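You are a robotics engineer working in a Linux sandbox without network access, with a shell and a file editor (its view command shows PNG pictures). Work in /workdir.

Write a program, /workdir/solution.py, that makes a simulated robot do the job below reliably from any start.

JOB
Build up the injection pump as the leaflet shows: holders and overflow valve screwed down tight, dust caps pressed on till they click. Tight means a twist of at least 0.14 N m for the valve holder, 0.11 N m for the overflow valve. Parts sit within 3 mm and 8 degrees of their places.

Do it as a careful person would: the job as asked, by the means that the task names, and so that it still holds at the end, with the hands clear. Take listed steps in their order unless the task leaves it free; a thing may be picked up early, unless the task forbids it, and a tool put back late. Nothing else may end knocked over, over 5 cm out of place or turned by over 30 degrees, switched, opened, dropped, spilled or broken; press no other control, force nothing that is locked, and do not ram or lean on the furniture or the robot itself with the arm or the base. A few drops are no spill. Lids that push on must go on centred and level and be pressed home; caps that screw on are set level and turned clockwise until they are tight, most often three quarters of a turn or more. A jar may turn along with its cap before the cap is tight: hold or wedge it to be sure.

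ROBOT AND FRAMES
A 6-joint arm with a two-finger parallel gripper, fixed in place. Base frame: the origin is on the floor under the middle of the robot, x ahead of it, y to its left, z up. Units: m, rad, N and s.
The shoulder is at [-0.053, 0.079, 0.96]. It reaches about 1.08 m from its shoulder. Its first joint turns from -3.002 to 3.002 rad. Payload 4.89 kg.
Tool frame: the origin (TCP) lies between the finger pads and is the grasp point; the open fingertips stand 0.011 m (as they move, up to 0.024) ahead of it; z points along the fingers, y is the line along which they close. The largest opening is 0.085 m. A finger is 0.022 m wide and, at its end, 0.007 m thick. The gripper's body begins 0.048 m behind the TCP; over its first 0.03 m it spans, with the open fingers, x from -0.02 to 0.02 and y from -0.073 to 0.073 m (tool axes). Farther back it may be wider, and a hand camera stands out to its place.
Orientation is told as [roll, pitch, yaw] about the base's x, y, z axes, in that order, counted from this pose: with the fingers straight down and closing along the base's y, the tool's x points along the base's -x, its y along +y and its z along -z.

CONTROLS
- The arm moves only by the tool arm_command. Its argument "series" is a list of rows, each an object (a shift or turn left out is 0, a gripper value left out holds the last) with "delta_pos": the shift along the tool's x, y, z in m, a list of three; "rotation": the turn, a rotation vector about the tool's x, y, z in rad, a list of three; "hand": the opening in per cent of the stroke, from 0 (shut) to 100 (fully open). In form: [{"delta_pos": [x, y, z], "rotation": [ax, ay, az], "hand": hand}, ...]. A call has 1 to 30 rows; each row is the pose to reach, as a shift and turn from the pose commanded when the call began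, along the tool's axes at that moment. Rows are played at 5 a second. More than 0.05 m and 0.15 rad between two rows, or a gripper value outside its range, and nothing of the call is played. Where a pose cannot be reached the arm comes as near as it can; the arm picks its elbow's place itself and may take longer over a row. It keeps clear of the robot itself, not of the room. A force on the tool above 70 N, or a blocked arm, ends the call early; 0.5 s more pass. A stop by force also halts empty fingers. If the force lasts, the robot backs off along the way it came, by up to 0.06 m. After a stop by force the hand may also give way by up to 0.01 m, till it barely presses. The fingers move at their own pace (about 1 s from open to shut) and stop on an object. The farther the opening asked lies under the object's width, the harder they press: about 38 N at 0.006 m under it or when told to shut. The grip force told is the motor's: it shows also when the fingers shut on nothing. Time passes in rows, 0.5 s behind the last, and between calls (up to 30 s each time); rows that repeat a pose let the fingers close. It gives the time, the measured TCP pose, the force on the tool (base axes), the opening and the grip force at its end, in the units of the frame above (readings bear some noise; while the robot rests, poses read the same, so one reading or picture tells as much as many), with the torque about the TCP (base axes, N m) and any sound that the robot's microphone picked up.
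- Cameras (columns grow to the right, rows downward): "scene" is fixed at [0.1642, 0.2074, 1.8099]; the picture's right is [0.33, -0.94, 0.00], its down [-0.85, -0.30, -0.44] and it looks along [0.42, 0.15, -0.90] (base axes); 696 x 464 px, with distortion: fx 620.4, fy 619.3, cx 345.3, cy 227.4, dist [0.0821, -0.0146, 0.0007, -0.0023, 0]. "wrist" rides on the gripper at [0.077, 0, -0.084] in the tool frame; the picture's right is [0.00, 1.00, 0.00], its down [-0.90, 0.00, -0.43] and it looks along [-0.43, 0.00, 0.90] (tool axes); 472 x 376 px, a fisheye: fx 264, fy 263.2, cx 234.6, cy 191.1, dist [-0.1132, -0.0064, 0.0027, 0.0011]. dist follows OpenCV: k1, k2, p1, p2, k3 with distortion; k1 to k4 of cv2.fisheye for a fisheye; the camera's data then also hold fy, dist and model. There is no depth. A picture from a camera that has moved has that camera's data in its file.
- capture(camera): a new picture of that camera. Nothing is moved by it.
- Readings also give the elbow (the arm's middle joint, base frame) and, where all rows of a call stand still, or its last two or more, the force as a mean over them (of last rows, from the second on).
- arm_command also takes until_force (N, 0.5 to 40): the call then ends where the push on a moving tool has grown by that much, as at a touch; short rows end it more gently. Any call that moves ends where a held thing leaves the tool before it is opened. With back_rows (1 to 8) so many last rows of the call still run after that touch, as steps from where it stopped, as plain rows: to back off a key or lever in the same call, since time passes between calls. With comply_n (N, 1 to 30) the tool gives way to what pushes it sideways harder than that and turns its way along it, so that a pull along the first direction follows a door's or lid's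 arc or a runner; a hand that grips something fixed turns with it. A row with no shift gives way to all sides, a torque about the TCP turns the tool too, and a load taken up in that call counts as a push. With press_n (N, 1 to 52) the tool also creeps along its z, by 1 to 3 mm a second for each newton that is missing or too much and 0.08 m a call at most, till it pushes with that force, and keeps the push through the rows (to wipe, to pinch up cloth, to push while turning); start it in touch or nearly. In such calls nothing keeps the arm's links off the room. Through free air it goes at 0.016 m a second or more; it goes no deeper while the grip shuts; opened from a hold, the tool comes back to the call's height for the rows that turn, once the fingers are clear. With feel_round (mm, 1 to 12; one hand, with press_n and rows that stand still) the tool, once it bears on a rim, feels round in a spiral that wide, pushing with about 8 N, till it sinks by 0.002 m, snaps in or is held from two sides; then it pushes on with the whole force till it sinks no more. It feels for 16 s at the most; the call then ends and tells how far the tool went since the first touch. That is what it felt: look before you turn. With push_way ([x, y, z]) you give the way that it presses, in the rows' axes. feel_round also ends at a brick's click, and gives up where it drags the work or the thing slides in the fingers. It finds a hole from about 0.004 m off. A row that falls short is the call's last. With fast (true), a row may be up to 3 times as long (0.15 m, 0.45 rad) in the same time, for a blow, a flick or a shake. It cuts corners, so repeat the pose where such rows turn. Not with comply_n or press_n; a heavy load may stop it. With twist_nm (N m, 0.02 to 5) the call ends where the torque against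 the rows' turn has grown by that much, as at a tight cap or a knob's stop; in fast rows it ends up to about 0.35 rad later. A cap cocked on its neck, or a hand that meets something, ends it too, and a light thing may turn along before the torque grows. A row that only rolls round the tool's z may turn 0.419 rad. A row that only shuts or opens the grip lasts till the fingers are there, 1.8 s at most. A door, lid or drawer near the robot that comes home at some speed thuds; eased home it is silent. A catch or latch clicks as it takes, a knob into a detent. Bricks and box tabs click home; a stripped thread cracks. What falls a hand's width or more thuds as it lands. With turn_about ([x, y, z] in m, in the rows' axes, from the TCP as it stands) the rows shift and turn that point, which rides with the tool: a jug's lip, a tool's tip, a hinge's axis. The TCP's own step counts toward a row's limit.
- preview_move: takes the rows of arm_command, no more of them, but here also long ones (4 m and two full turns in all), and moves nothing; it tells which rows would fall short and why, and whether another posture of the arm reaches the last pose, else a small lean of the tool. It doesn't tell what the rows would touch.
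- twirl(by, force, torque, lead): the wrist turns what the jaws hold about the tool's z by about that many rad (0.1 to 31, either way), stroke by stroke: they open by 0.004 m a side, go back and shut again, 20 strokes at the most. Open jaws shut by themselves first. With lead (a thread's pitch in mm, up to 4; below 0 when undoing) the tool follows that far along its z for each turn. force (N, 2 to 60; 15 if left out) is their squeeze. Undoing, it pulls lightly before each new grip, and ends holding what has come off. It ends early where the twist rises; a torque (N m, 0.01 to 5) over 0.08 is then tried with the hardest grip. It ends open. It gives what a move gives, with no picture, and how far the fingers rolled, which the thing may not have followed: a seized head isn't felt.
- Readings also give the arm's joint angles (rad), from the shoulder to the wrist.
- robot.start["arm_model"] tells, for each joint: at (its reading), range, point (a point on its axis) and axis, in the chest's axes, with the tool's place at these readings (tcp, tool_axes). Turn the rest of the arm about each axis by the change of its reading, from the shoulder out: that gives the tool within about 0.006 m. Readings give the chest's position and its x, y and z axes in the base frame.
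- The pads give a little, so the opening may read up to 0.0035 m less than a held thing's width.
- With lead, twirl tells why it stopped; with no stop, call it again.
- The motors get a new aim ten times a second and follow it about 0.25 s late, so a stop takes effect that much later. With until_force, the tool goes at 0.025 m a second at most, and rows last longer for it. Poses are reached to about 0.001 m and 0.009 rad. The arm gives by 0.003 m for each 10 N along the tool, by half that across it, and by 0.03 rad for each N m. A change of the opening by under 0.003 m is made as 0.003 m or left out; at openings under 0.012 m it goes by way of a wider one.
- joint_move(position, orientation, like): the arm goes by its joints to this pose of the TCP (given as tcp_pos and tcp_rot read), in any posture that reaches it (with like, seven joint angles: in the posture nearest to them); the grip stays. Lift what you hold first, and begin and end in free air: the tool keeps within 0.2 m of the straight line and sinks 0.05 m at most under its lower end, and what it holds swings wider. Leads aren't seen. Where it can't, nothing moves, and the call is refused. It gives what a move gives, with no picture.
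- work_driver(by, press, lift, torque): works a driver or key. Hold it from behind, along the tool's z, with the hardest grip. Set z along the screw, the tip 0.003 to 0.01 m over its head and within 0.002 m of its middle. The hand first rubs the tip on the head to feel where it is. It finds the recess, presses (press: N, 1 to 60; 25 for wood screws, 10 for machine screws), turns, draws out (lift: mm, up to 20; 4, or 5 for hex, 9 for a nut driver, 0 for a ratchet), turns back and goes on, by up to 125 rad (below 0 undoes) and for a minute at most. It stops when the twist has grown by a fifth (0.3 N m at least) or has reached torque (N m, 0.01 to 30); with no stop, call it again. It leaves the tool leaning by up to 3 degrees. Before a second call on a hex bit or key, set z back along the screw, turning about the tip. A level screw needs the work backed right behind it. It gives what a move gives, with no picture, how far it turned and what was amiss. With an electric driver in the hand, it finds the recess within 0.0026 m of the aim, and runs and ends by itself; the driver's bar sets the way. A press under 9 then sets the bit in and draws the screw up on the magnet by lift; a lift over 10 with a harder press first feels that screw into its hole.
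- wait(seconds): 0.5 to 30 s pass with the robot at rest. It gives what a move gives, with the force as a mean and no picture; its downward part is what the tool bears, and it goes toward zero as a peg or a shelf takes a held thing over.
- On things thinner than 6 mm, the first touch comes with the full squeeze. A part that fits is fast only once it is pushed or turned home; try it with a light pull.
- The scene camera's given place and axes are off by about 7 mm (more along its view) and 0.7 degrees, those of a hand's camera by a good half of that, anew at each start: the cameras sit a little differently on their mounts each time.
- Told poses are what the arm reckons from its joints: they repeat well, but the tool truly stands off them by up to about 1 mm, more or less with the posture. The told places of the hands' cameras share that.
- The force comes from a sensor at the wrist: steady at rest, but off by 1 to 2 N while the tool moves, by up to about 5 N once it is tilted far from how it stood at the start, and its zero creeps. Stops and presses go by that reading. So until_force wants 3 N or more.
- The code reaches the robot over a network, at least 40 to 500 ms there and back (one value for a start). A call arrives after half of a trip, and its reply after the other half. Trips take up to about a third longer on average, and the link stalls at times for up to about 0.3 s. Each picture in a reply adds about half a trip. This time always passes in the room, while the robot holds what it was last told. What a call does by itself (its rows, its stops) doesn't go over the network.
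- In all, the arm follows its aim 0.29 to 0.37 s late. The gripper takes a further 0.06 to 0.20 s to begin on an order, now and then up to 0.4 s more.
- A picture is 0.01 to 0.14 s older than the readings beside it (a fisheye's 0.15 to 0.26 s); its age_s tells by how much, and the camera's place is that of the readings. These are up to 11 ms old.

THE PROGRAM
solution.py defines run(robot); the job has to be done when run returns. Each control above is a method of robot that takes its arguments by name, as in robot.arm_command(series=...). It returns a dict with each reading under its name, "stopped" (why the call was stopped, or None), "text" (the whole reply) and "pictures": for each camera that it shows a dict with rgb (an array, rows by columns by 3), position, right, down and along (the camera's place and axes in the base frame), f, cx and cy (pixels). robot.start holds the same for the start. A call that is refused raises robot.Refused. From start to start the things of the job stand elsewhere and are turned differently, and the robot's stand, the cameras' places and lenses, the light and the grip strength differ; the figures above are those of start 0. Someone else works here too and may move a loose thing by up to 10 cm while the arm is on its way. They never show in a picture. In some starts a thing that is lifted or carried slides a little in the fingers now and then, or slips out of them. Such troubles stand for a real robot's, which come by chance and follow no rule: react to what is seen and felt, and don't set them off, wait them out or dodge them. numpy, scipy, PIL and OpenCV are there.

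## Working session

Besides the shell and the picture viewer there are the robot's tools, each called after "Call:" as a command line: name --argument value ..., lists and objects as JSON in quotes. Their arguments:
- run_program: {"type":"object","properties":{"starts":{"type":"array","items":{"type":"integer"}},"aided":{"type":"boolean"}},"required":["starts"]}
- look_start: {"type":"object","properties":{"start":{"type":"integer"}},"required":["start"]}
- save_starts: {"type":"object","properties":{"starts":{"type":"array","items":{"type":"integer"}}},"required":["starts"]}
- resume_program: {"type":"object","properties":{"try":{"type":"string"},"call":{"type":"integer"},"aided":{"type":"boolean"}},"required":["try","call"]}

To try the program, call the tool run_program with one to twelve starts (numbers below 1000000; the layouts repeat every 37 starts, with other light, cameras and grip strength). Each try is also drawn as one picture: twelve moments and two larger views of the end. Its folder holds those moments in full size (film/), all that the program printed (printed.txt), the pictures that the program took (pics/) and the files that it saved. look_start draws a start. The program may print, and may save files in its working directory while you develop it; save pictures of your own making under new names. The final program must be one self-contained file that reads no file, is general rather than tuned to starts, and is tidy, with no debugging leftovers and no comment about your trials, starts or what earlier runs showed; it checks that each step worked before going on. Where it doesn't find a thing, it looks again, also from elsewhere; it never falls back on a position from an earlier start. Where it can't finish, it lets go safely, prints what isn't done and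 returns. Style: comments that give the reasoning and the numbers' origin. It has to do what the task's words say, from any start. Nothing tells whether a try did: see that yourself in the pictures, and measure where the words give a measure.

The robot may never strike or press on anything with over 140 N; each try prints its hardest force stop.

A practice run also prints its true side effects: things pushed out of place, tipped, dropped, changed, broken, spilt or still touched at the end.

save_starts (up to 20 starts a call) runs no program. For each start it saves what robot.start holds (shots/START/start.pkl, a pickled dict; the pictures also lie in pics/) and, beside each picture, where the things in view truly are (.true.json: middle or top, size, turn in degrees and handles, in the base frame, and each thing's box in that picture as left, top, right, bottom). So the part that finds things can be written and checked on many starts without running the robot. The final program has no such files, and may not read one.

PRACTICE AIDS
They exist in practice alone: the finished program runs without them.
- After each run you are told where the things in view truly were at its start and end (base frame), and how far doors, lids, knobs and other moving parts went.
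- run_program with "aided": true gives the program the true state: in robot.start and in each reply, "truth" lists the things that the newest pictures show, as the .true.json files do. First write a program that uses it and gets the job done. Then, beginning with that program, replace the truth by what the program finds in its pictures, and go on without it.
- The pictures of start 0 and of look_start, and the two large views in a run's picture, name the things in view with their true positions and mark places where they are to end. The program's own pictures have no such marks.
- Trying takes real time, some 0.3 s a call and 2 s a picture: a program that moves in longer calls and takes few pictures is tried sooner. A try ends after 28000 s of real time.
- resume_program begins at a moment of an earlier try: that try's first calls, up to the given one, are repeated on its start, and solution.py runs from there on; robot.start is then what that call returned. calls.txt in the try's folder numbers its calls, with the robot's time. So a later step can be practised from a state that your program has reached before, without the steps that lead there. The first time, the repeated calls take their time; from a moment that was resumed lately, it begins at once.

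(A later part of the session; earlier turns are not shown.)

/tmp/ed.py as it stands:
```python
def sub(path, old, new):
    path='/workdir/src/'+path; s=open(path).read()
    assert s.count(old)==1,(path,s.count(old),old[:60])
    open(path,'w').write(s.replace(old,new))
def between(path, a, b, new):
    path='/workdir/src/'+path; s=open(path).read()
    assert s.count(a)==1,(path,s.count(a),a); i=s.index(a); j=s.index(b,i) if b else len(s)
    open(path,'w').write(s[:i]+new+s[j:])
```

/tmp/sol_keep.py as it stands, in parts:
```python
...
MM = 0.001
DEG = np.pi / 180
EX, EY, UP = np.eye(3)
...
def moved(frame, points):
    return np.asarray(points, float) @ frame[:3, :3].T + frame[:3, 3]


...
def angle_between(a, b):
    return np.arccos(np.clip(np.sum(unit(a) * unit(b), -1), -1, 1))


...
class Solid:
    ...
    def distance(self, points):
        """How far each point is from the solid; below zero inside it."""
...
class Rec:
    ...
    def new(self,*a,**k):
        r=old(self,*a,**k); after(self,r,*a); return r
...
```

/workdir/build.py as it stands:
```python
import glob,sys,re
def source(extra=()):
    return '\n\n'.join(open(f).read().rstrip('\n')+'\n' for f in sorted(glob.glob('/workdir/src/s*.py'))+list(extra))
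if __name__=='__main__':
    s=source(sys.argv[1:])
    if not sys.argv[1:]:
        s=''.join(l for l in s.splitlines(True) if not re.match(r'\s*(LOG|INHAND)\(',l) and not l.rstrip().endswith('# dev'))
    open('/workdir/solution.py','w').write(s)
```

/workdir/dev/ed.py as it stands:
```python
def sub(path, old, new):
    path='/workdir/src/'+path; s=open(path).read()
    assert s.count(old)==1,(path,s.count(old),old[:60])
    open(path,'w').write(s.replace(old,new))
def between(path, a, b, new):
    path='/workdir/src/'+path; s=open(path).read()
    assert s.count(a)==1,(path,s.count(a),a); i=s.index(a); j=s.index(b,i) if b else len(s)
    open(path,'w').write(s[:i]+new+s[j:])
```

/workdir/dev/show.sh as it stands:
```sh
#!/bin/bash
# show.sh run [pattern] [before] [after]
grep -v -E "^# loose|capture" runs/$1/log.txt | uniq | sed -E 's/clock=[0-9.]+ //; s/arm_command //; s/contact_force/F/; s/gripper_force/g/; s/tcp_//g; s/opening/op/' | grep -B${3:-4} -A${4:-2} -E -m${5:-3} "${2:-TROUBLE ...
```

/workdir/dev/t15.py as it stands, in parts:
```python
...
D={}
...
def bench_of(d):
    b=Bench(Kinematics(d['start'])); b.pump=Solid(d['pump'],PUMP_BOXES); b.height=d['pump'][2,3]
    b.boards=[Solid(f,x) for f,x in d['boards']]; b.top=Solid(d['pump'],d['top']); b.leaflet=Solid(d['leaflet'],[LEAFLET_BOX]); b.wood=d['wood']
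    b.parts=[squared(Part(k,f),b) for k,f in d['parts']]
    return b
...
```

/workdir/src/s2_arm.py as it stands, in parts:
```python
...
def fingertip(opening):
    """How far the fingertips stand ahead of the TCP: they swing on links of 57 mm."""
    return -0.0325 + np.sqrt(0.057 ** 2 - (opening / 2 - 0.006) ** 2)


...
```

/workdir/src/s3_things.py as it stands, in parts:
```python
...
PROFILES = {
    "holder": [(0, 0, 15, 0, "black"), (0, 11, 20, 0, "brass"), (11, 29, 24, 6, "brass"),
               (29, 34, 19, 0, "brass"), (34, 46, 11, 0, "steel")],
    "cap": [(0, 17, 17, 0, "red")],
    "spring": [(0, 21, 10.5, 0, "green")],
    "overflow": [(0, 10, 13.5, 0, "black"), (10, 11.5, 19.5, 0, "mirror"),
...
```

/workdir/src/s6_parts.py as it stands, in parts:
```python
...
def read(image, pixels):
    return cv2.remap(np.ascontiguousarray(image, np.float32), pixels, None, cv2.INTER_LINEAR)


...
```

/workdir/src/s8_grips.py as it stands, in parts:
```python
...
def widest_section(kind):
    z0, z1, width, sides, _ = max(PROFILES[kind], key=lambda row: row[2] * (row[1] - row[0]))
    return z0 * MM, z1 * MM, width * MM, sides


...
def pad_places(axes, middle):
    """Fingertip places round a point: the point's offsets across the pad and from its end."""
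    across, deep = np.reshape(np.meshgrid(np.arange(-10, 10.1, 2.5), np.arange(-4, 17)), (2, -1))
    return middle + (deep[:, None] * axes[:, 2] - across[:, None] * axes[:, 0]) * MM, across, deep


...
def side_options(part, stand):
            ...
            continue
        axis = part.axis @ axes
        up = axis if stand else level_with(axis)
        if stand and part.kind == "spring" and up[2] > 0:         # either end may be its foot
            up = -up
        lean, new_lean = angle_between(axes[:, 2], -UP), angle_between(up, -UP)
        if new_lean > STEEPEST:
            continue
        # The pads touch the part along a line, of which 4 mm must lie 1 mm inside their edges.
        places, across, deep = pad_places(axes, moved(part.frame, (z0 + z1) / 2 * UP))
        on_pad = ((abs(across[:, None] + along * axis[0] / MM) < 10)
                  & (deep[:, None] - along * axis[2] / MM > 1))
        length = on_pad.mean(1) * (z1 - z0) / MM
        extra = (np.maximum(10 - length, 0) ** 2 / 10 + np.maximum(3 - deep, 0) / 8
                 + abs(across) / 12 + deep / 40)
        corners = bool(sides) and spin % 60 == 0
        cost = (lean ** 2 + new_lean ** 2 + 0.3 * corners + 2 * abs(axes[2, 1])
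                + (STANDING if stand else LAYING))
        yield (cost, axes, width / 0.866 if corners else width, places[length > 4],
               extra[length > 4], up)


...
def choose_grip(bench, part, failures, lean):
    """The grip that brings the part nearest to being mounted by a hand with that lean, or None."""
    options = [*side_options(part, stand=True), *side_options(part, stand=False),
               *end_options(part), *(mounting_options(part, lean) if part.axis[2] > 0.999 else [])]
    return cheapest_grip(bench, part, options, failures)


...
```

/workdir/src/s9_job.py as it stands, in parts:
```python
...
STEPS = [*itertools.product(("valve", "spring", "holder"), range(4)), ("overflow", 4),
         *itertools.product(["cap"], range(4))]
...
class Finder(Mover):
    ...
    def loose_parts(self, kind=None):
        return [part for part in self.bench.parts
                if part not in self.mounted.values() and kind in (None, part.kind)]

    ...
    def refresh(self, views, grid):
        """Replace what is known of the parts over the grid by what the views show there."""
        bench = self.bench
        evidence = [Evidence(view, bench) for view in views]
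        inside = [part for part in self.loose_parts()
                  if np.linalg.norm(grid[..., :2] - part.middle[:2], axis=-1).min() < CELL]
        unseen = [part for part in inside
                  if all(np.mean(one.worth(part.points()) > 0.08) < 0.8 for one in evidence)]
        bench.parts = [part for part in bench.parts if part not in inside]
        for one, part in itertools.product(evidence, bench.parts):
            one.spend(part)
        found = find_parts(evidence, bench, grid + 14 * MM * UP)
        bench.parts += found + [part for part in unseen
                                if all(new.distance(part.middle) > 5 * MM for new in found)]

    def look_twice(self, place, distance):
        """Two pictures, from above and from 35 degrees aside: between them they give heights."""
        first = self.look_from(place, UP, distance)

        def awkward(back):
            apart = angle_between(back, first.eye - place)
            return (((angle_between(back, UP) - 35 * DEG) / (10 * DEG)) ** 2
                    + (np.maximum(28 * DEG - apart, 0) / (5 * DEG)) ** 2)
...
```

```bash
cd /workdir && export OMP_NUM_THREADS=1 OPENBLAS_NUM_THREADS=1 && python3 - <<'E'
exec(open('dev/ed.py').read())
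sub('s9_job.py','''                                if all(new.distance(part.middle) > 5 * MM for new in found)]
''','''                                if all(new.distance(part.middle) > 5 * MM for new in found)]
        # A shadow can pass for a dark part, with a likeness of up to 0.5. So a faint find is
        # dropped if the kit is complete without it.
        for kind in PROFILES:
            needed = sum(step[0] == kind and step not in self.mounted for step in STEPS)
            spare = sorted(self.loose_parts(kind), key=lambda part: -part.likeness)[needed:]
            bench.parts = [part for part in bench.parts
                           if part not in spare or part.likeness > 0.55]
''')
sub('s8_grips.py','''        # The pads touch the part along a line, of which 4 mm must lie 1 mm inside their edges.
        places, across, deep = pad_places(axes, moved(part.frame, (z0 + z1) / 2 * UP))
        on_pad = ((abs(across[:, None] + along * axis[0] / MM) < 10)
                  & (deep[:, None] - along * axis[2] / MM > 1))
        length = on_pad.mean(1) * (z1 - z0) / MM
        extra = (np.maximum(10 - length, 0) ** 2 / 10 + np.maximum(3 - deep, 0) / 8
                 + abs(across) / 12 + deep / 40)
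''','''        # The pads touch the part along a line, of which 4 mm must lie well inside their edges.
        # Their ends are rounded, so a point counts in full only from 4 mm up the finger.
        places, across, deep = pad_places(axes, moved(part.frame, (z0 + z1) / 2 * UP))
        on_pad = ((abs(across[:, None] + along * axis[0] / MM) < 10)
                  * np.clip((deep[:, None] - along * axis[2] / MM - 1) / 3, 0, 1))
        length = on_pad.mean(1) * (z1 - z0) / MM
        extra = np.maximum(10 - length, 0) ** 2 / 10 + abs(across) / 12 + deep / 40
''')
E
cat > dev/t32.py <<'E'
# grip statistics on the cached benches
import sys
exec(open('/workdir/dev/t15.py').read().split("if __name__")[0])
for r in sorted(D)[int(sys.argv[1])::2]:
    b=bench_of(D[r]); txt=[]
    for kind in ('valve','spring','holder','overflow','cap'):
        for p in [p for p in b.parts if p.kind==kind]:
            g=choose_grip(b,p,[],0); tilt=angle_between(p.axis,UP)/DEG
            b.parts.remove(p)
            if g is None: txt.append(f'{kind[0]}{tilt:.0f}:NONE'); continue
            if g.mounts: continue
            z0,z1,_,_=widest_section(kind); pts=moved(g.held.frame,np.linspace(z0,z1,20)[:,None]*UP)
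            dep=(fingertip(g.width)-pts[:,2])[abs(pts[:,0])<0.01]/MM
            txt.append(f"{kind[0]}{tilt:.0f}:{'S' if abs(g.held.axis@g.up)>0.9 else 'L'}{g.cost:.1f}/{dep.max():.0f}")
    print(r[9:],' '.join(txt),flush=True)
E
(python3 dev/t32.py 0 > /tmp/n0 2>&1 & python3 dev/t32.py 1 > /tmp/n1 2>&1; wait); cp src/s8_grips.py /tmp/s8_new.py; python3 - <<'E'
s=open('/workdir/src/s8_grips.py').read()
s=s.replace("* np.clip((deep[:, None] - along * axis[2] / MM - 1) / 3, 0, 1))","& (deep[:, None] - along * axis[2] / MM > 1))").replace("/ 10 + abs(across) / 12 + deep / 40","/ 10 + abs(across) / 12 + deep / 40 + np.maximum(3 - deep, 0) / 8")
open('/workdir/src/s8_grips.py','w').write(s)
E
(python3 dev/t32.py 0 > /tmp/o0 2>&1 & python3 dev/t32.py 1 > /tmp/o1 2>&1; wait); cp /tmp/s8_new.py src/s8_grips.py; cat /tmp/o0 /tmp/o1 > /tmp/o; cat /tmp/n0 /tmp/n1 > /tmp/n; paste -d'\n' /tmp/o /tmp/n
```

```text
start1 v0:S3.1/11 s0:S3.2/13 h90:L9.6/3 h90:S4.7/9 h90:L9.4/3 h90:S5.7/6 o90:S4.9/9 c90:L9.2/5 c90:L9.4/3 c90:L9.1/3
start1 v0:S3.2/13 s0:S3.2/12 h90:L9.6/3 h90:S4.7/9 h90:L9.4/3 h90:S6.3/10 o90:S4.8/9 c90:L9.2/5 c90:L9.4/3 c90:L9.1/3
start0 s90:S7.2/6 s0:S3.1/13 h90:S4.6/9 h90:S4.7/9 h90:S5.1/7 h90:S4.7/9 o90:L12.1/4 c90:L11.8/1
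start0 s90:S7.8/7 s0:S3.1/12 h90:S4.6/9 h90:S4.7/9 h90:S5.1/9 h90:S4.7/9 o90:L14.6/4 c90:L11.9/6
start11 h90:S4.7/9 h90:L14.1/1 h90:L11.1/7 h90:S5.2/7 o76:S4.6/12 c90:S5.8/5
start11 h90:S4.7/9 h90:L14.6/3 h90:L11.1/7 h90:S5.2/9 o76:S4.6/11 c90:S7.0/8
start15 v0:S3.7/11 v90:L9.4/4 h90:S4.7/9 h90:S4.8/8 h90:L10.1/2 h90:L10.3/1 o128:L9.6/5
start15 v0:S3.7/12 v90:L9.4/4 h90:S4.7/9 h90:S4.8/8 h90:L11.0/6 h90:L12.2/4 o128:L9.6/5
start2 s0:S3.4/13 h111:S6.4/7 h90:S4.8/8 h90:S6.2/8 h90:L13.2/5 o90:S4.9/8
start2 s0:S3.4/12 h111:S6.6/8 h90:S4.8/8 h90:S6.5/9 h90:L14.4/5 o90:S4.8/7
start4 v0:S3.2/11 s0:S6.6/8 s0:S3.1/13 h90:S4.9/7 h90:L10.4/1 h90:S4.9/9 h90:S4.8/9 o114:L9.5/5
start4 v0:S3.3/12 s0:S6.4/9 s0:S3.1/12 h90:S4.9/8 h90:L11.2/6 h90:S4.9/9 h90:S4.8/9 o114:L9.5/5
start8 v90:L9.5/3 h90:S4.8/9 h90:S6.4/7 h90:S5.0/9 h90:S4.7/9 o90:S4.8/9 c90:L9.4/4
start8 v90:L9.5/3 h90:S4.8/9 h90:S6.1/8 h90:S5.1/9 h90:S4.7/9 o90:S4.7/9 c90:L9.4/6
start5 s0:S4.5/11 s0:S3.6/13 h81:S5.1/9 h90:L10.6/1 h90:S4.9/8 h90:S6.1/6 o90:L11.2/6
start5 s0:S4.4/10 s0:S3.5/12 h81:S5.1/10 h90:L11.2/6 h90:S4.9/8 h90:S6.8/6 o90:L11.2/6
start10 v90:L9.2/3 h90:S4.9/8 h90:S4.9/7 h90:S4.6/9 h90:S4.7/9 o90:S4.9/8
start10 v90:L9.2/3 h90:S5.0/8 h90:S4.9/8 h90:S4.6/9 h90:S4.7/9 o90:S4.8/9
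start13 v90:L9.1/3 s0:S3.2/13 h90:S4.8/9 h90:S4.7/9 h90:S4.8/9 h90:S4.6/8 o90:L15.9/2
start13 v90:L9.1/3 s0:S3.2/12 h90:S4.8/9 h90:S4.7/9 h90:S4.8/9 h90:S4.7/8 o90:L15.9/2
start16 h114:S9.6/4 h90:S4.8/9 h90:L9.6/3 h90:S4.8/9 o90:S4.9/9
start16 h114:L9.6/5 h90:S4.8/9 h90:L9.6/3 h90:S4.8/9 o90:S4.8/9
start3 v0:S3.2/11 v0:S3.1/11 h90:S4.6/9 h90:L9.5/3 h90:S4.7/9 h90:L11.3/6 o90:S4.9/9
start3 v0:S3.3/12 v0:S3.2/13 h90:S4.6/9 h90:L9.5/3 h90:S4.7/9 h90:L11.3/6 o90:S4.8/9
start7 h90:S4.7/9 h90:L9.8/6 h90:S5.8/5 h90:S4.6/9 o90:S5.8/6
start7 h90:S4.7/9 h90:L9.8/6 h90:S7.2/5 h90:S4.6/9 o90:S6.1/7
start9 v0:S4.2/10 s0:S11.8/4 h90:S4.6/9 h90:S4.6/9 h90:S7.1/6 h90:L11.7/6 o90:S5.0/8
start9 v0:S4.4/10 s0:L17.7/6 h90:S4.6/9 h90:S4.6/9 h90:S7.9/8 h90:L11.7/6 o90:S4.9/9
```

```bash
cd /workdir && export OMP_NUM_THREADS=1 OPENBLAS_NUM_THREADS=1 && python3 - <<'E'
exec(open('dev/ed.py').read())
sub('s8_grips.py','''        extra = np.maximum(10 - length, 0) ** 2 / 10 + abs(across) / 12 + deep / 40
''','''        extra = np.maximum(10 - length, 0) ** 2 / 10 + (abs(across) + abs(deep - 6)) / 12
''')
E
(python3 dev/t32.py 0 > /tmp/n0 2>&1 & python3 dev/t32.py 1 > /tmp/n1 2>&1; wait); cat /tmp/n0 /tmp/n1; python3 build.py dev/rec2.py
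```

```text
start1 v0:S3.1/13 s0:S3.1/16 h90:L9.5/6 h90:S4.8/10 h90:L9.3/6 h90:S6.3/9 o90:S5.1/9 c90:L9.3/6 c90:L9.4/6 c90:L9.0/6
start0 s90:S8.4/7 s0:S3.0/16 h90:S4.6/11 h90:S4.8/10 h90:S5.0/10 h90:S4.8/10 o90:L15.1/4 c90:L11.9/6
start11 h90:S4.8/10 h90:L14.6/3 h90:L11.1/7 h90:S5.1/10 o76:S4.7/12 c90:S7.4/8
start15 v0:S3.7/13 v90:L9.4/6 h90:S4.8/10 h90:S4.9/10 h90:L11.0/6 h90:L12.2/4 o128:L9.6/8
start2 s0:S3.3/16 h111:S6.8/8 h90:S4.9/9 h90:S6.7/9 h90:L14.8/5 o90:S5.1/7
start4 v0:S3.4/12 s0:S6.7/9 s0:S3.0/16 h90:S5.0/9 h90:L11.2/6 h90:S5.1/10 h90:S4.9/11 o114:L9.4/7
start8 v90:L9.7/4 h90:S4.9/9 h90:S6.2/8 h90:S5.0/12 h90:S4.7/11 o90:S4.9/9 c90:L9.6/6
start5 s0:S4.7/11 s0:S3.6/15 h81:S5.0/10 h90:L11.2/6 h90:S5.0/9 h90:S7.2/6 o90:L11.2/6
start10 v90:L9.2/5 h90:S5.1/9 h90:S5.0/12 h90:S4.7/10 h90:S4.7/11 o90:S5.1/9
start13 v90:L9.2/5 s0:S3.3/16 h90:S4.8/11 h90:S4.7/11 h90:S4.8/11 h90:S4.7/9 o90:L15.9/2
start16 h114:L9.6/8 h90:S4.9/9 h90:L9.5/6 h90:S4.9/9 o90:S5.1/9
start3 v0:S3.4/12 v0:S3.1/13 h90:S4.7/9 h90:L9.4/6 h90:S4.7/11 h90:L11.3/6 o90:S5.1/9
start7 h90:S4.8/10 h90:L10.0/6 h90:S7.6/5 h90:S4.7/11 o90:S6.0/7
start9 v0:S4.5/10 s0:L18.2/6 h90:S4.7/10 h90:S4.7/10 h90:S8.1/8 h90:L11.7/6 o90:S5.2/9
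```

Call:
run_program --starts '[41,42,61,43,49,51,54,55]'

```text
start 41: the program ran to its end; ended at 2028 s after 773 calls; force stops 0; side effects: none; picture: runs/012_start41/film.png
truly, at the start (base frame, m): delivery valve middle [0.843, 0.156, 0.755], turned -100.0 degrees; delivery spring middle [0.87, 0.467, 0.76], turned 57.0 degrees; delivery valve middle [0.802, 0.592, 0.755], turned 79.0 degrees; delivery spring middle [0.745, 0.223, 0.75], turned 1.0 degrees; delivery valve middle [0.784, 0.197, 0.755], turned 45.0 degrees; delivery spring middle [1.045, 0.385, 0.75], turned 134.0 degrees; delivery valve middle [0.65, 0.028, 0.755], turned 5.0 degrees; delivery spring middle [0.844, 0.111, 0.75], turned 6.0 degrees; valve holder middle [0.719, 0.301, 0.752], turned 141.0 degrees; dust cap middle [0.797, 0.135, 0.749], turned -29.0 degrees; valve holder middle [0.71, -0.176, 0.762], turned -45.0 degrees; dust cap middle [0.819, 0.247, 0.749], turned -178.0 degrees; valve holder middle [0.718, 0.082, 0.752], turned -96.0 degrees; dust cap middle [0.713, 0.14, 0.749], turned -98.0 degrees; valve holder middle [0.647, -0.039, 0.752], turned 6.0 degrees; dust cap middle [0.909, -0.086, 0.749], turned 106.0 degrees
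truly, at the end (base frame, m): valve holder middle [0.941, 0.177, 0.87], turned 76.0 degrees; dust cap middle [0.941, 0.177, 0.889], turned -17.0 degrees; valve holder middle [0.921, 0.083, 0.87], turned -138.0 degrees; dust cap middle [0.951, 0.224, 0.889], turned -178.0 degrees; valve holder middle [0.951, 0.224, 0.87], turned -165.0 degrees; dust cap middle [0.921, 0.083, 0.889], turned -92.0 degrees; valve holder middle [0.931, 0.13, 0.87], turned -34.0 degrees; dust cap middle [0.931, 0.13, 0.889], turned 85.0 degrees; overflow valve middle [0.911, 0.034, 0.866], turned 22.0 degrees; parts board middle [0.739, -0.079, 0.748], turned -102.0 degrees; leaflet middle [1.22, 0.21, 0.873], turned -98.0 degrees; parts board middle [0.856, 0.407, 0.749], turned -101.0 degrees
valve holder 1: the valve holder slipped out of the fingers
The pump is built up.
real 2511 cpu 82 rss 279

start 42: the program ran to its end; ended at 1801 s after 716 calls; force stops 0; side effects: none; picture: runs/012_start42/film.png
truly, at the start (base frame, m): delivery valve middle [0.568, 0.537, 0.755], turned 107.0 degrees; delivery spring middle [0.597, 0.692, 0.76], turned -4.0 degrees; delivery valve middle [0.603, 0.579, 0.755], turned 60.0 degrees; delivery spring middle [0.652, 0.809, 0.76], turned 58.0 degrees; delivery valve middle [0.625, 0.517, 0.755], turned -41.0 degrees; delivery spring middle [0.646, 0.87, 0.75], turned -169.0 degrees; delivery valve middle [0.672, 0.493, 0.755], turned -70.0 degrees; delivery spring middle [0.547, 0.465, 0.75], turned -5.0 degrees; valve holder middle [0.613, 0.14, 0.752], turned -177.0 degrees; dust cap middle [0.603, 0.471, 0.749], turned 58.0 degrees; valve holder middle [0.626, 0.205, 0.754], turned 92.0 degrees; dust cap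 middle [0.667, 0.388, 0.749], turned 100.0 degrees; valve holder middle [0.71, 0.021, 0.752], turned -97.0 degrees; dust cap middle [0.649, 0.583, 0.749], turned 172.0 degrees; valve holder middle [0.716, 0.262, 0.762], turned 126.0 degrees; dust cap middle [0.583, 0.394, 0.749], turned -58.0 degrees
truly, at the end (base frame, m): valve holder middle [0.773, 0.506, 0.87], turned 175.0 degrees; dust cap middle [0.773, 0.506, 0.889], turned 79.0 degrees; valve holder middle [0.763, 0.553, 0.87], turned 102.0 degrees; dust cap middle [0.753, 0.6, 0.889], turned 125.0 degrees; valve holder middle [0.782, 0.459, 0.87], turned -86.0 degrees; dust cap middle [0.763, 0.553, 0.889], turned 179.0 degrees; valve holder middle [0.753, 0.6, 0.87], turned 166.0 degrees; dust cap middle [0.782, 0.459, 0.889], turned -56.0 degrees; overflow valve middle [0.793, 0.41, 0.866], turned 21.0 degrees; leaflet middle [1.07, 0.568, 0.873], turned -81.0 degrees; parts board middle [0.721, 0.181, 0.748], turned -67.0 degrees; parts board middle [0.597, 0.721, 0.749], turned -87.0 degrees
delivery valve 1: the arm did not get to its goal (stopped in row 6: the held thing left the tool; the commanded pose is now the measured one)
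overflow valve: the overflow valve slipped out of the fingers
The pump is built up.
real 2225 cpu 63 rss 268

start 61: the program ran to its end; ended at 1743 s after 674 calls; force stops 0; side effects: none; picture: runs/012_start61/film.png
truly, at the start (base frame, m): delivery valve middle [0.638, 0.301, 0.755], turned 74.0 degrees; delivery spring middle [0.904, 0.527, 0.75], turned -5.0 degrees; delivery valve middle [0.898, 0.409, 0.755], turned 75.0 degrees; delivery spring middle [0.772, 0.204, 0.75], turned 107.0 degrees; delivery valve middle [0.68, 0.131, 0.755], turned 135.0 degrees; delivery spring middle [0.65, 0.251, 0.75], turned -62.0 degrees; delivery valve middle [0.778, 0.546, 0.755], turned -175.0 degrees; delivery spring middle [0.629, 0.164, 0.75], turned -114.0 degrees; valve holder middle [0.575, 0.11, 0.752], turned -10.0 degrees; dust cap middle [0.722, 0.135, 0.749], turned -164.0 degrees; valve holder middle [0.648, -0.099, 0.762], turned -179.0 degrees; dust cap middle [0.635, 0.058, 0.749], turned 81.0 degrees; valve holder middle [0.728, -0.236, 0.752], turned 13.0 degrees; dust cap middle [0.619, 0.052, 0.748], turned -100.0 degrees; valve holder middle [0.527, -0.137, 0.752], turned 130.0 degrees; dust cap middle [0.685, 0.024, 0.749], turned 67.0 degrees
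truly, at the end (base frame, m): valve holder middle [0.844, 0.136, 0.87], turned -88.0 degrees; dust cap middle [0.844, 0.136, 0.889], turned -154.0 degrees; valve holder middle [0.856, 0.183, 0.87], turned -163.0 degrees; dust cap middle [0.832, 0.09, 0.889], turned 73.0 degrees; valve holder middle [0.832, 0.09, 0.87], turned -92.0 degrees; dust cap middle [0.82, 0.043, 0.889], turned -27.0 degrees; valve holder middle [0.82, 0.043, 0.87], turned 107.0 degrees; dust cap middle [0.856, 0.183, 0.889], turned 94.0 degrees; overflow valve middle [0.807, -0.005, 0.866], turned -138.0 degrees; leaflet middle [1.057, 0.036, 0.873], turned -118.0 degrees; parts board middle [0.635, -0.123, 0.748], turned -103.0 degrees
The pump is built up.
real 2149 cpu 60 rss 268

start 43: the program ran to its end; ended at 1592 s after 601 calls; force stops 0; side effects: none; picture: runs/012_start43/film.png
truly, at the start (base frame, m): delivery valve middle [0.919, 0.425, 0.755], turned 175.0 degrees; delivery spring middle [0.626, 0.425, 0.75], turned -5.0 degrees; delivery valve middle [0.715, 0.224, 0.755], turned -98.0 degrees; delivery spring middle [0.62, 0.093, 0.75], turned 18.0 degrees; delivery valve middle [0.704, 0.137, 0.755], turned 99.0 degrees; delivery spring middle [0.752, 0.521, 0.76], turned -11.0 degrees; delivery valve middle [0.803, 0.559, 0.755], turned 143.0 degrees; delivery spring middle [0.839, 0.407, 0.75], turned -24.0 degrees; valve holder middle [0.607, 0.3, 0.752], turned -66.0 degrees; dust cap middle [0.705, 0.093, 0.749], turned 166.0 degrees; valve holder middle [0.553, -0.139, 0.762], turned 125.0 degrees; dust cap middle [0.551, -0.259, 0.749], turned 116.0 degrees; valve holder middle [0.644, 0.037, 0.762], turned 62.0 degrees; dust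 cap middle [0.715, -0.231, 0.749], turned -6.0 degrees; valve holder middle [0.502, -0.082, 0.752], turned -123.0 degrees; dust cap middle [0.694, -0.303, 0.749], turned -177.0 degrees
truly, at the end (base frame, m): valve holder middle [0.821, 0.184, 0.87], turned -60.0 degrees; dust cap middle [0.831, 0.231, 0.889], turned 154.0 degrees; valve holder middle [0.81, 0.138, 0.87], turned -9.0 degrees; dust cap middle [0.8, 0.091, 0.889], turned 167.0 degrees; valve holder middle [0.831, 0.231, 0.87], turned 142.0 degrees; dust cap middle [0.821, 0.184, 0.889], turned 38.0 degrees; valve holder middle [0.8, 0.091, 0.87], turned 87.0 degrees; dust cap middle [0.81, 0.138, 0.889], turned -137.0 degrees; overflow valve middle [0.789, 0.042, 0.866], turned -87.0 degrees; leaflet middle [0.986, 0.013, 0.873], turned -99.0 degrees; parts board middle [0.616, -0.069, 0.748], turned -102.0 degrees
The pump is built up.
real 2029 cpu 55 rss 275

start 49: the program ran to its end; ended at 1409 s after 900 calls; force stops 0; side effects: ip valve0 on the floor; picture: runs/012_start49/film.png
truly, at the start (base frame, m): delivery valve middle [0.542, 0.676, 0.755], turned -74.0 degrees; delivery spring middle [0.558, 0.301, 0.75], turned -138.0 degrees; delivery valve middle [0.648, 0.692, 0.755], turned 37.0 degrees; delivery spring middle [0.515, 0.346, 0.75], turned -46.0 degrees; delivery valve middle [0.578, 0.361, 0.755], turned 31.0 degrees; delivery spring middle [0.779, 0.455, 0.75], turned 173.0 degrees; delivery valve middle [0.735, 0.511, 0.755], turned -12.0 degrees; delivery spring middle [0.709, 0.592, 0.75], turned -114.0 degrees; valve holder middle [0.619, 0.287, 0.752], turned 38.0 degrees; dust cap middle [0.507, 0.247, 0.749], turned -8.0 degrees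; valve holder middle [0.67, 0.304, 0.76], turned -32.0 degrees; dust cap middle [0.516, -0.068, 0.758], turned -47.0 degrees; valve holder middle [0.623, -0.034, 0.762], turned -144.0 degrees; dust cap middle [0.742, -0.065, 0.749], turned -4.0 degrees; valve holder middle [0.617, 0.188, 0.752], turned -57.0 degrees; dust cap middle [0.455, 0.035, 0.749], turned 29.0 degrees
truly, at the end (base frame, m): delivery spring middle [0.558, 0.301, 0.75], turned -138.0 degrees; delivery valve middle [0.729, 0.255, 0.853], turned 14.0 degrees; delivery spring middle [0.515, 0.346, 0.75], turned -46.0 degrees; delivery valve middle [0.735, 0.351, 0.853], turned 28.0 degrees; delivery spring middle [0.779, 0.455, 0.75], turned 173.0 degrees; delivery valve middle [0.732, 0.303, 0.853], turned -34.0 degrees; delivery spring middle [0.709, 0.592, 0.75], turned -114.0 degrees; valve holder middle [0.619, 0.287, 0.752], turned 38.0 degrees; dust cap middle [0.507, 0.247, 0.749], turned -8.0 degrees; valve holder middle [0.67, 0.304, 0.76], turned -32.0 degrees; dust cap middle [0.516, -0.068, 0.758], turned -47.0 degrees; valve holder middle [0.623, -0.034, 0.762], turned -144.0 degrees; dust cap middle [0.742, -0.065, 0.749], turned -4.0 degrees; valve holder middle [0.617, 0.188, 0.752], turned -57.0 degrees; dust cap middle [0.455, 0.035, 0.749], turned 29.0 degrees; overflow valve middle [0.479, 0.175, 0.749], turned 12.0 degrees
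delivery valve 4: the arm did not get to its goal (stopped in row 6: the held thing left the tool; the commanded pose is now the measured one)
delivery valve 4: there is no room to take a delivery valve
delivery valve 4: a delivery valve is no longer where it was
delivery valve 4: the fingers did not close on the delivery valve
delivery valve 4: no place to look from
Stopping: too many attempts went wrong with the delivery valve 4.
Not done: delivery valve 4, spring 1, spring 2, spring 3, spring 4, valve holder 1, valve holder 2, valve holder 3, valve holder 4, overflow valve, dust cap 1, dust cap 2, dust cap 3, dust cap 4.
real 1779 cpu 293 rss 274

start 51: the program ran to its end; ended at 1881 s after 615 calls; force stops 0; side effects: none; picture: runs/012_start51/film.png
truly, at the start (base frame, m): delivery valve middle [0.801, 0.641, 0.755], turned 174.0 degrees; delivery spring middle [0.673, 0.725, 0.75], turned -173.0 degrees; delivery valve middle [0.591, 0.346, 0.755], turned 118.0 degrees; delivery spring middle [0.68, 0.368, 0.75], turned -79.0 degrees; delivery valve middle [0.816, 0.538, 0.755], turned -140.0 degrees; delivery spring middle [0.713, 0.639, 0.76], turned -136.0 degrees; delivery valve middle [0.547, 0.439, 0.755], turned 149.0 degrees; delivery spring middle [0.666, 0.543, 0.76], turned -17.0 degrees; valve holder middle [0.633, 0.153, 0.762], turned 21.0 degrees; dust cap middle [0.692, 0.329, 0.749], turned -97.0 degrees; valve holder middle [0.633, 0.257, 0.752], turned -172.0 degrees; dust cap middle [0.533, 0.126, 0.749], turned 22.0 degrees; valve holder middle [0.526, 0.036, 0.752], turned 5.0 degrees; dust cap middle [0.711, -0.105, 0.749], turned -13.0 degrees; valve holder middle [0.69, 0.222, 0.752], turned -66.0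 degrees; dust cap middle [0.635, 0.333, 0.749], turned -9.0 degrees
truly, at the end (base frame, m): valve holder middle [0.788, 0.299, 0.87], turned -18.0 degrees; dust cap middle [0.795, 0.395, 0.889], turned -68.0 degrees; valve holder middle [0.791, 0.347, 0.87], turned 138.0 degrees; dust cap middle [0.788, 0.299, 0.889], turned 44.0 degrees; valve holder middle [0.785, 0.251, 0.87], turned 39.0 degrees; dust cap middle [0.785, 0.251, 0.889], turned 21.0 degrees; valve holder middle [0.795, 0.395, 0.87], turned 170.0 degrees; dust cap middle [0.791, 0.347, 0.889], turned 2.0 degrees; overflow valve middle [0.781, 0.201, 0.866], turned -39.0 degrees; leaflet middle [1.078, 0.198, 0.873], turned -93.0 degrees; parts board middle [0.626, 0.066, 0.748], turned -94.0 degrees
The pump is built up.
real 2241 cpu 61 rss 271

start 54: the program ran to its end; ended at 1736 s after 662 calls; force stops 0; side effects: none; picture: runs/012_start54/film.png
truly, at the start (base frame, m): delivery valve middle [0.727, 0.588, 0.755], turned -81.0 degrees; delivery spring middle [0.572, 0.291, 0.76], turned 67.0 degrees; delivery valve middle [0.613, 0.53, 0.755], turned 115.0 degrees; delivery spring middle [0.544, 0.257, 0.75], turned 98.0 degrees; delivery valve middle [0.562, 0.405, 0.755], turned -133.0 degrees; delivery spring middle [0.861, 0.27, 0.75], turned 152.0 degrees; delivery valve middle [0.814, 0.296, 0.755], turned -163.0 degrees; delivery spring middle [0.646, -0.09, 0.75], turned 174.0 degrees; valve holder middle [0.578, 0.155, 0.752], turned -46.0 degrees; dust cap middle [0.667, -0.255, 0.749], turned -94.0 degrees; valve holder middle [0.462, 0.013, 0.752], turned -113.0 degrees; dust cap middle [0.645, 0.22, 0.749], turned 9.0 degrees; valve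 holder middle [0.477, -0.233, 0.762], turned 70.0 degrees; dust cap middle [0.462, -0.063, 0.748], turned -103.0 degrees; valve holder middle [0.519, -0.165, 0.762], turned 33.0 degrees; dust cap middle [0.619, 0.068, 0.749], turned 3.0 degrees
truly, at the end (base frame, m): valve holder middle [0.754, 0.167, 0.87], turned -107.0 degrees; dust cap middle [0.731, 0.074, 0.889], turned -58.0 degrees; valve holder middle [0.743, 0.12, 0.87], turned 94.0 degrees; dust cap middle [0.743, 0.12, 0.889], turned 5.0 degrees; valve holder middle [0.72, 0.027, 0.87], turned -98.0 degrees; dust cap middle [0.72, 0.027, 0.889], turned -50.0 degrees; valve holder middle [0.731, 0.074, 0.87], turned 6.0 degrees; dust cap middle [0.754, 0.167, 0.889], turned 16.0 degrees; overflow valve middle [0.708, -0.021, 0.866], turned -129.0 degrees; leaflet middle [0.977, 0.054, 0.873], turned -99.0 degrees; parts board middle [0.531, -0.128, 0.748], turned -104.0 degrees
valve holder 4: a valve holder is no longer where it was
The pump is built up.
real 2132 cpu 63 rss 279

start 55: the program ran to its end; ended at 1620 s after 610 calls; force stops 0; side effects: none; picture: runs/012_start55/film.png
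truly, at the start (base frame, m): delivery valve middle [0.515, 0.419, 0.755], turned 19.0 degrees; delivery spring middle [0.532, 0.467, 0.75], turned -72.0 degrees; delivery valve middle [0.644, 0.582, 0.765], turned 77.0 degrees; delivery spring middle [0.591, 0.566, 0.76], turned -136.0 degrees; delivery valve middle [0.558, 0.414, 0.755], turned -171.0 degrees; delivery spring middle [0.421, 0.718, 0.75], turned 100.0 degrees; delivery valve middle [0.443, 0.497, 0.755], turned -160.0 degrees; delivery spring middle [0.649, 0.253, 0.758], turned -1.0 degrees; valve holder middle [0.499, 0.355, 0.752], turned 19.0 degrees; dust cap middle [0.571, 0.377, 0.749], turned -27.0 degrees; valve holder middle [0.658, 0.159, 0.752], turned -55.0 degrees; dust cap middle [0.563, 0.324, 0.749], turned -152.0 degrees; valve holder middle [0.635, -0.028, 0.752], turned 156.0 degrees; dust cap middle [0.828, -0.017, 0.749], turned -147.0 degrees; valve holder middle [0.595, 0.236, 0.753], turned 178.0 degrees; dust cap middle [0.519, 0.302, 0.749], turned -62.0 degrees
truly, at the end (base frame, m): valve holder middle [0.689, 0.376, 0.87], turned 34.0 degrees; dust cap middle [0.689, 0.376, 0.889], turned -26.0 degrees; valve holder middle [0.692, 0.328, 0.87], turned 152.0 degrees; dust cap middle [0.686, 0.424, 0.889], turned -133.0 degrees; valve holder middle [0.695, 0.28, 0.87], turned -152.0 degrees; dust cap middle [0.695, 0.28, 0.889], turned -117.0 degrees; valve holder middle [0.686, 0.424, 0.87], turned -65.0 degrees; dust cap middle [0.692, 0.328, 0.889], turned -49.0 degrees; overflow valve middle [0.698, 0.23, 0.866], turned 83.0 degrees; leaflet middle [0.929, 0.36, 0.873], turned -76.0 degrees; parts board middle [0.544, 0.085, 0.748], turned -89.0 degrees
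valve holder 1: the valve holder slipped out of the fingers
The pump is built up.
real 2040 cpu 73 rss 274
```

```bash
cd /workdir; bash dev/show.sh 012_start49 "TROUBLE" 16 6 1; grep -E "^# (TROUBLE|inspected|grip|loose)" runs/012_start49/log.txt | uniq | head -60 | cut -c1-150; python3 dev/stats.py 012 | grep -v start49
```

```text
# top valve 2 10.1 want 10.0
113 [240] [(2, None)] -> pos=[0.7292, 0.2548, 0.9217] rot=[0.005, 0.0, 0.365] F=[0.3, 0.1, -0.4] op=0.0 g=30.7
# MOUNTED valve 2 clock 203.2
114 [243] [(14, 30.0)] -> pos=[0.5899, 0.7249, 0.8491] rot=[0.0, 0.002, 0.786] F=[0.4, -0.4, 0.4] op=0.03 g=0.0
115 [245] [(3, None)] -> pos=[0.5907, 0.7252, 0.8144] rot=[-0.004, -0.006, 0.785] F=[-0.3, -0.3, 0.4] op=0.03 g=0.1
117 [248] [(5, 30.0)] -> pos=[0.5585, 0.6932, 0.8497] rot=[0.0, -0.262, 0.785] F=[0.8, -0.4, -0.2] op=0.03 g=0.0
118 [249] [(3, None)] -> pos=[0.5583, 0.6932, 0.8173] rot=[0.0, -0.26, 0.785] F=[0.8, -0.1, -0.5] op=0.03 g=0.1
# inspected valve [0.5424 0.6765 0.7547] tilt 0
# grip valve 0.0 True [ 0.  0. -1.] 6.6 18.6 [0. 0. 1.]
120 [253] [(5, 18.6)] -> pos=[0.5421, 0.6765, 0.8495] rot=[0.005, 0.0, 0.785] F=[0.6, 0.3, 0.3] op=0.0188 g=0.1
121 [254] [(2, None)] -> pos=[0.5423, 0.6763, 0.8358] rot=[-0.003, 0.003, 0.786] F=[0.3, 0.2, 0.4] op=0.0188 g=0.2
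# has_moved valve known 1.00 here 0.85 max 0.85 [-0.5  0.   0. ]
123 [258] [(22, None), 5.0] -> pos=[0.5431, 0.677, 0.7868] rot=[-0.003, 0.003, 0.786] F=[0.1, -0.3, 0.7] op=0.0188 g=0.0
124 [261] [(1, 0.6)] -> pos=[0.543, 0.677, 0.7867] rot=[-0.005, -0.005, 0.785] F=[0.2, -0.1, 0.5] op=0.0068 g=37.1
125 [263] [(3, None)] -> pos=[0.5428, 0.6769, 0.8368] rot=[-0.001, 0.002, 0.785] F=[0.3, 0.4, -0.4] op=0.0068 g=37.3
126 [266] [(23, None)] -> stopped=stopped in row 6: the held thing left the tool; the commanded pose is now the measured one pos=[0.5814, 0.6198, 0.8829] rot=[0.002, -0.003, 0
# TROUBLE the arm did not get to its goal (stopped in row 6: the held thing left the tool; the commanded pose is now the measured one)
127 [269] [(3, None)] -> pos=[0.5812, 0.6195, 0.9331] rot=[-0.002, -0.002, 0.724] F=[0.4, -0.2, 0.1] op=0.0 g=30.1 heard=thud, thud
128 [270] [(4, 30.0)] -> pos=[0.5969, 0.7013, 0.944] rot=[0.005, -0.003, 0.787] F=[0.6, -0.2, 0.5] op=0.03 g=0.2
130 [273] [(6, 30.0)] -> pos=[0.453, 0.6838, 0.8969] rot=[-0.002, 0.0, 0.787] F=[0.3, -0.1, 0.4] op=0.03 g=0.0
132 [287] [(19, 30.0)] -> pos=[0.8051, 0.6916, 0.927] rot=[0.387, 0.358, -1.501] F=[0.6, -0.4, -1.0] op=0.03 g=0.0
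134 [290] [(6, 30.0)] -> pos=[0.6324, 0.6793, 0.9432] rot=[0.002, 0.003, -1.571] F=[0.5, 0.0, 0.2] op=0.03 g=0.0
136 [293] [(5, 30.0)] -> pos=[0.7495, 0.5499, 0.934] rot=[0.0, 0.003, -1.571] F=[0.0, 0.0, 0.3] op=0.03 g=0.0
# loose cccchhhhossssvvvv
# inspected valve [0.5782 0.3615 0.7547] tilt 0
# grip valve 0.0 True [ 0.  0. -1.] 6.6 18.6 [0. 0. 1.]
# loose cccchhhhossssvvv
# inspected valve [0.7349 0.5107 0.7547] tilt 0
# grip valve 0.0 True [ 0.  0. -1.] 6.6 18.6 [0. 0. 1.]
# loose cccchhhhossssvv
# inspected valve [0.6481 0.6924 0.7547] tilt 0
# grip valve 0.3 True [ 0.  0. -1.] 6.6 18.6 [0. 0. 1.]
# loose cccchhhhossssv
# inspected valve [0.5424 0.6765 0.7547] tilt 0
# grip valve 0.0 True [ 0.  0. -1.] 6.6 18.6 [0. 0. 1.]
# TROUBLE the arm did not get to its goal (stopped in row 6: the held thing left the tool; the commanded pose is now the measured one)
# loose cccchhhhossss
# loose cccchhhhossssv
# inspected valve [0.7048 0.1176 0.7573] tilt 116
# TROUBLE there is no room to take a delivery valve
# loose cccchhhhossssv
# inspected valve [0.697  0.1232 0.7475] tilt 90
# TROUBLE there is no room to take a delivery valve
# loose cccchhhhossss
# loose cccchhhhossssv
# TROUBLE a delivery valve is no longer where it was
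# loose cccchhhhossss
# loose cccchhhhossssv
# loose cccchhhhossss
# loose cccchhhhossssv
# TROUBLE a delivery valve is no longer where it was
# loose cccchhhhossssv
# loose cccchhhhossssvv
# TROUBLE a delivery valve is no longer where it was
# loose cccchhhhossssv
# TROUBLE a delivery valve is no longer where it was
# loose cccchhhhossssv
# inspected valve [0.7134 0.1081 0.7471] tilt 90
# grip valve 18.1 [ 0.866 -0.    -0.5  ] [ 0.     0.866 -0.5  ] 14.8 26.8 [-0.    -0.866  0.5  ]
# TROUBLE the fingers did not close on the delivery valve
# loose cccchhhhossssv
# TROUBLE no place to look from
# loose cccchhhhossssv
# loose cccchhhhossss
# loose cccchhhhossssv
# TROUBLE a delivery valve is no longer where it was
# loose cccchhhhossss
# loose cccchhhhossssv
# TROUBLE a delivery valve is no longer where it was
# loose cccchhhhossssv
# TROUBLE a delivery valve is no longer where it was
# loose cccchhhhossssv
# loose cccchhhhossssvv
# TROUBLE a delivery valve is no longer where it was
# loose cccchhhhossss
# loose cccchhhhossssv
# loose cccchhhhossss
# loose cccchhhhossssv
# TROUBLE a delivery valve is no longer where it was
# loose cccchhhhossss
# TROUBLE a delivery valve is no longer where it was
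# loose cccchhhhossssv
# loose cccchhhhossss
012_start41 354 # twirl None lean 8.5 - 5.0
012_start41 363 TROUBLE the valve holder slipped out of the fingers
012_start42 52 TROUBLE the arm did not get to its goal (stopped in row 6: the held thing left the tool; the commanded pose 
012_start42 540 TROUBLE the overflow valve slipped out of the fingers
012_start54 395 TROUBLE a valve holder is no longer where it was
012_start55 291 TROUBLE the valve holder slipped out of the fingers
('click',) 29 [12. 22. 22. 32. 32.]
('insert', 'cap', '0') 29 [-1.1 -0.5 -0.1  0.2  9.4]
('insert', 'cap', '3') 1 [-1.1 -1.1 -1.1 -1.1 -1.1]
('insert', 'holder', '0') 28 [-3.1 -2.1 -1.6  0.   1.2]
('insert', 'overflow', '0') 7 [-2.7 -2.6 -1.8 -1.1 -1. ]
('insert', 'spring', '0') 28 [-1.4 -0.4  0.   0.5  0.8]
('insert', 'valve', '0') 31 [-0.6 -0.3  0.   0.3  3.3]
('put',) 63 [-0.8 -0.2  0.6  2.   3.8]
('top-want', 'cap') 59 [-2.5 -0.   1.1  1.8  3. ]
('top-want', 'holder') 31 [-0.1  0.   0.2  1.7  4.6]
('top-want', 'overflow') 7 [-0.1  0.   0.1  0.8  1.5]
('top-want', 'spring') 28 [-0.2 -0.   0.2  1.3  1.6]
('top-want', 'valve') 33 [-11.4  -0.1   0.1   1.    1.6]
```

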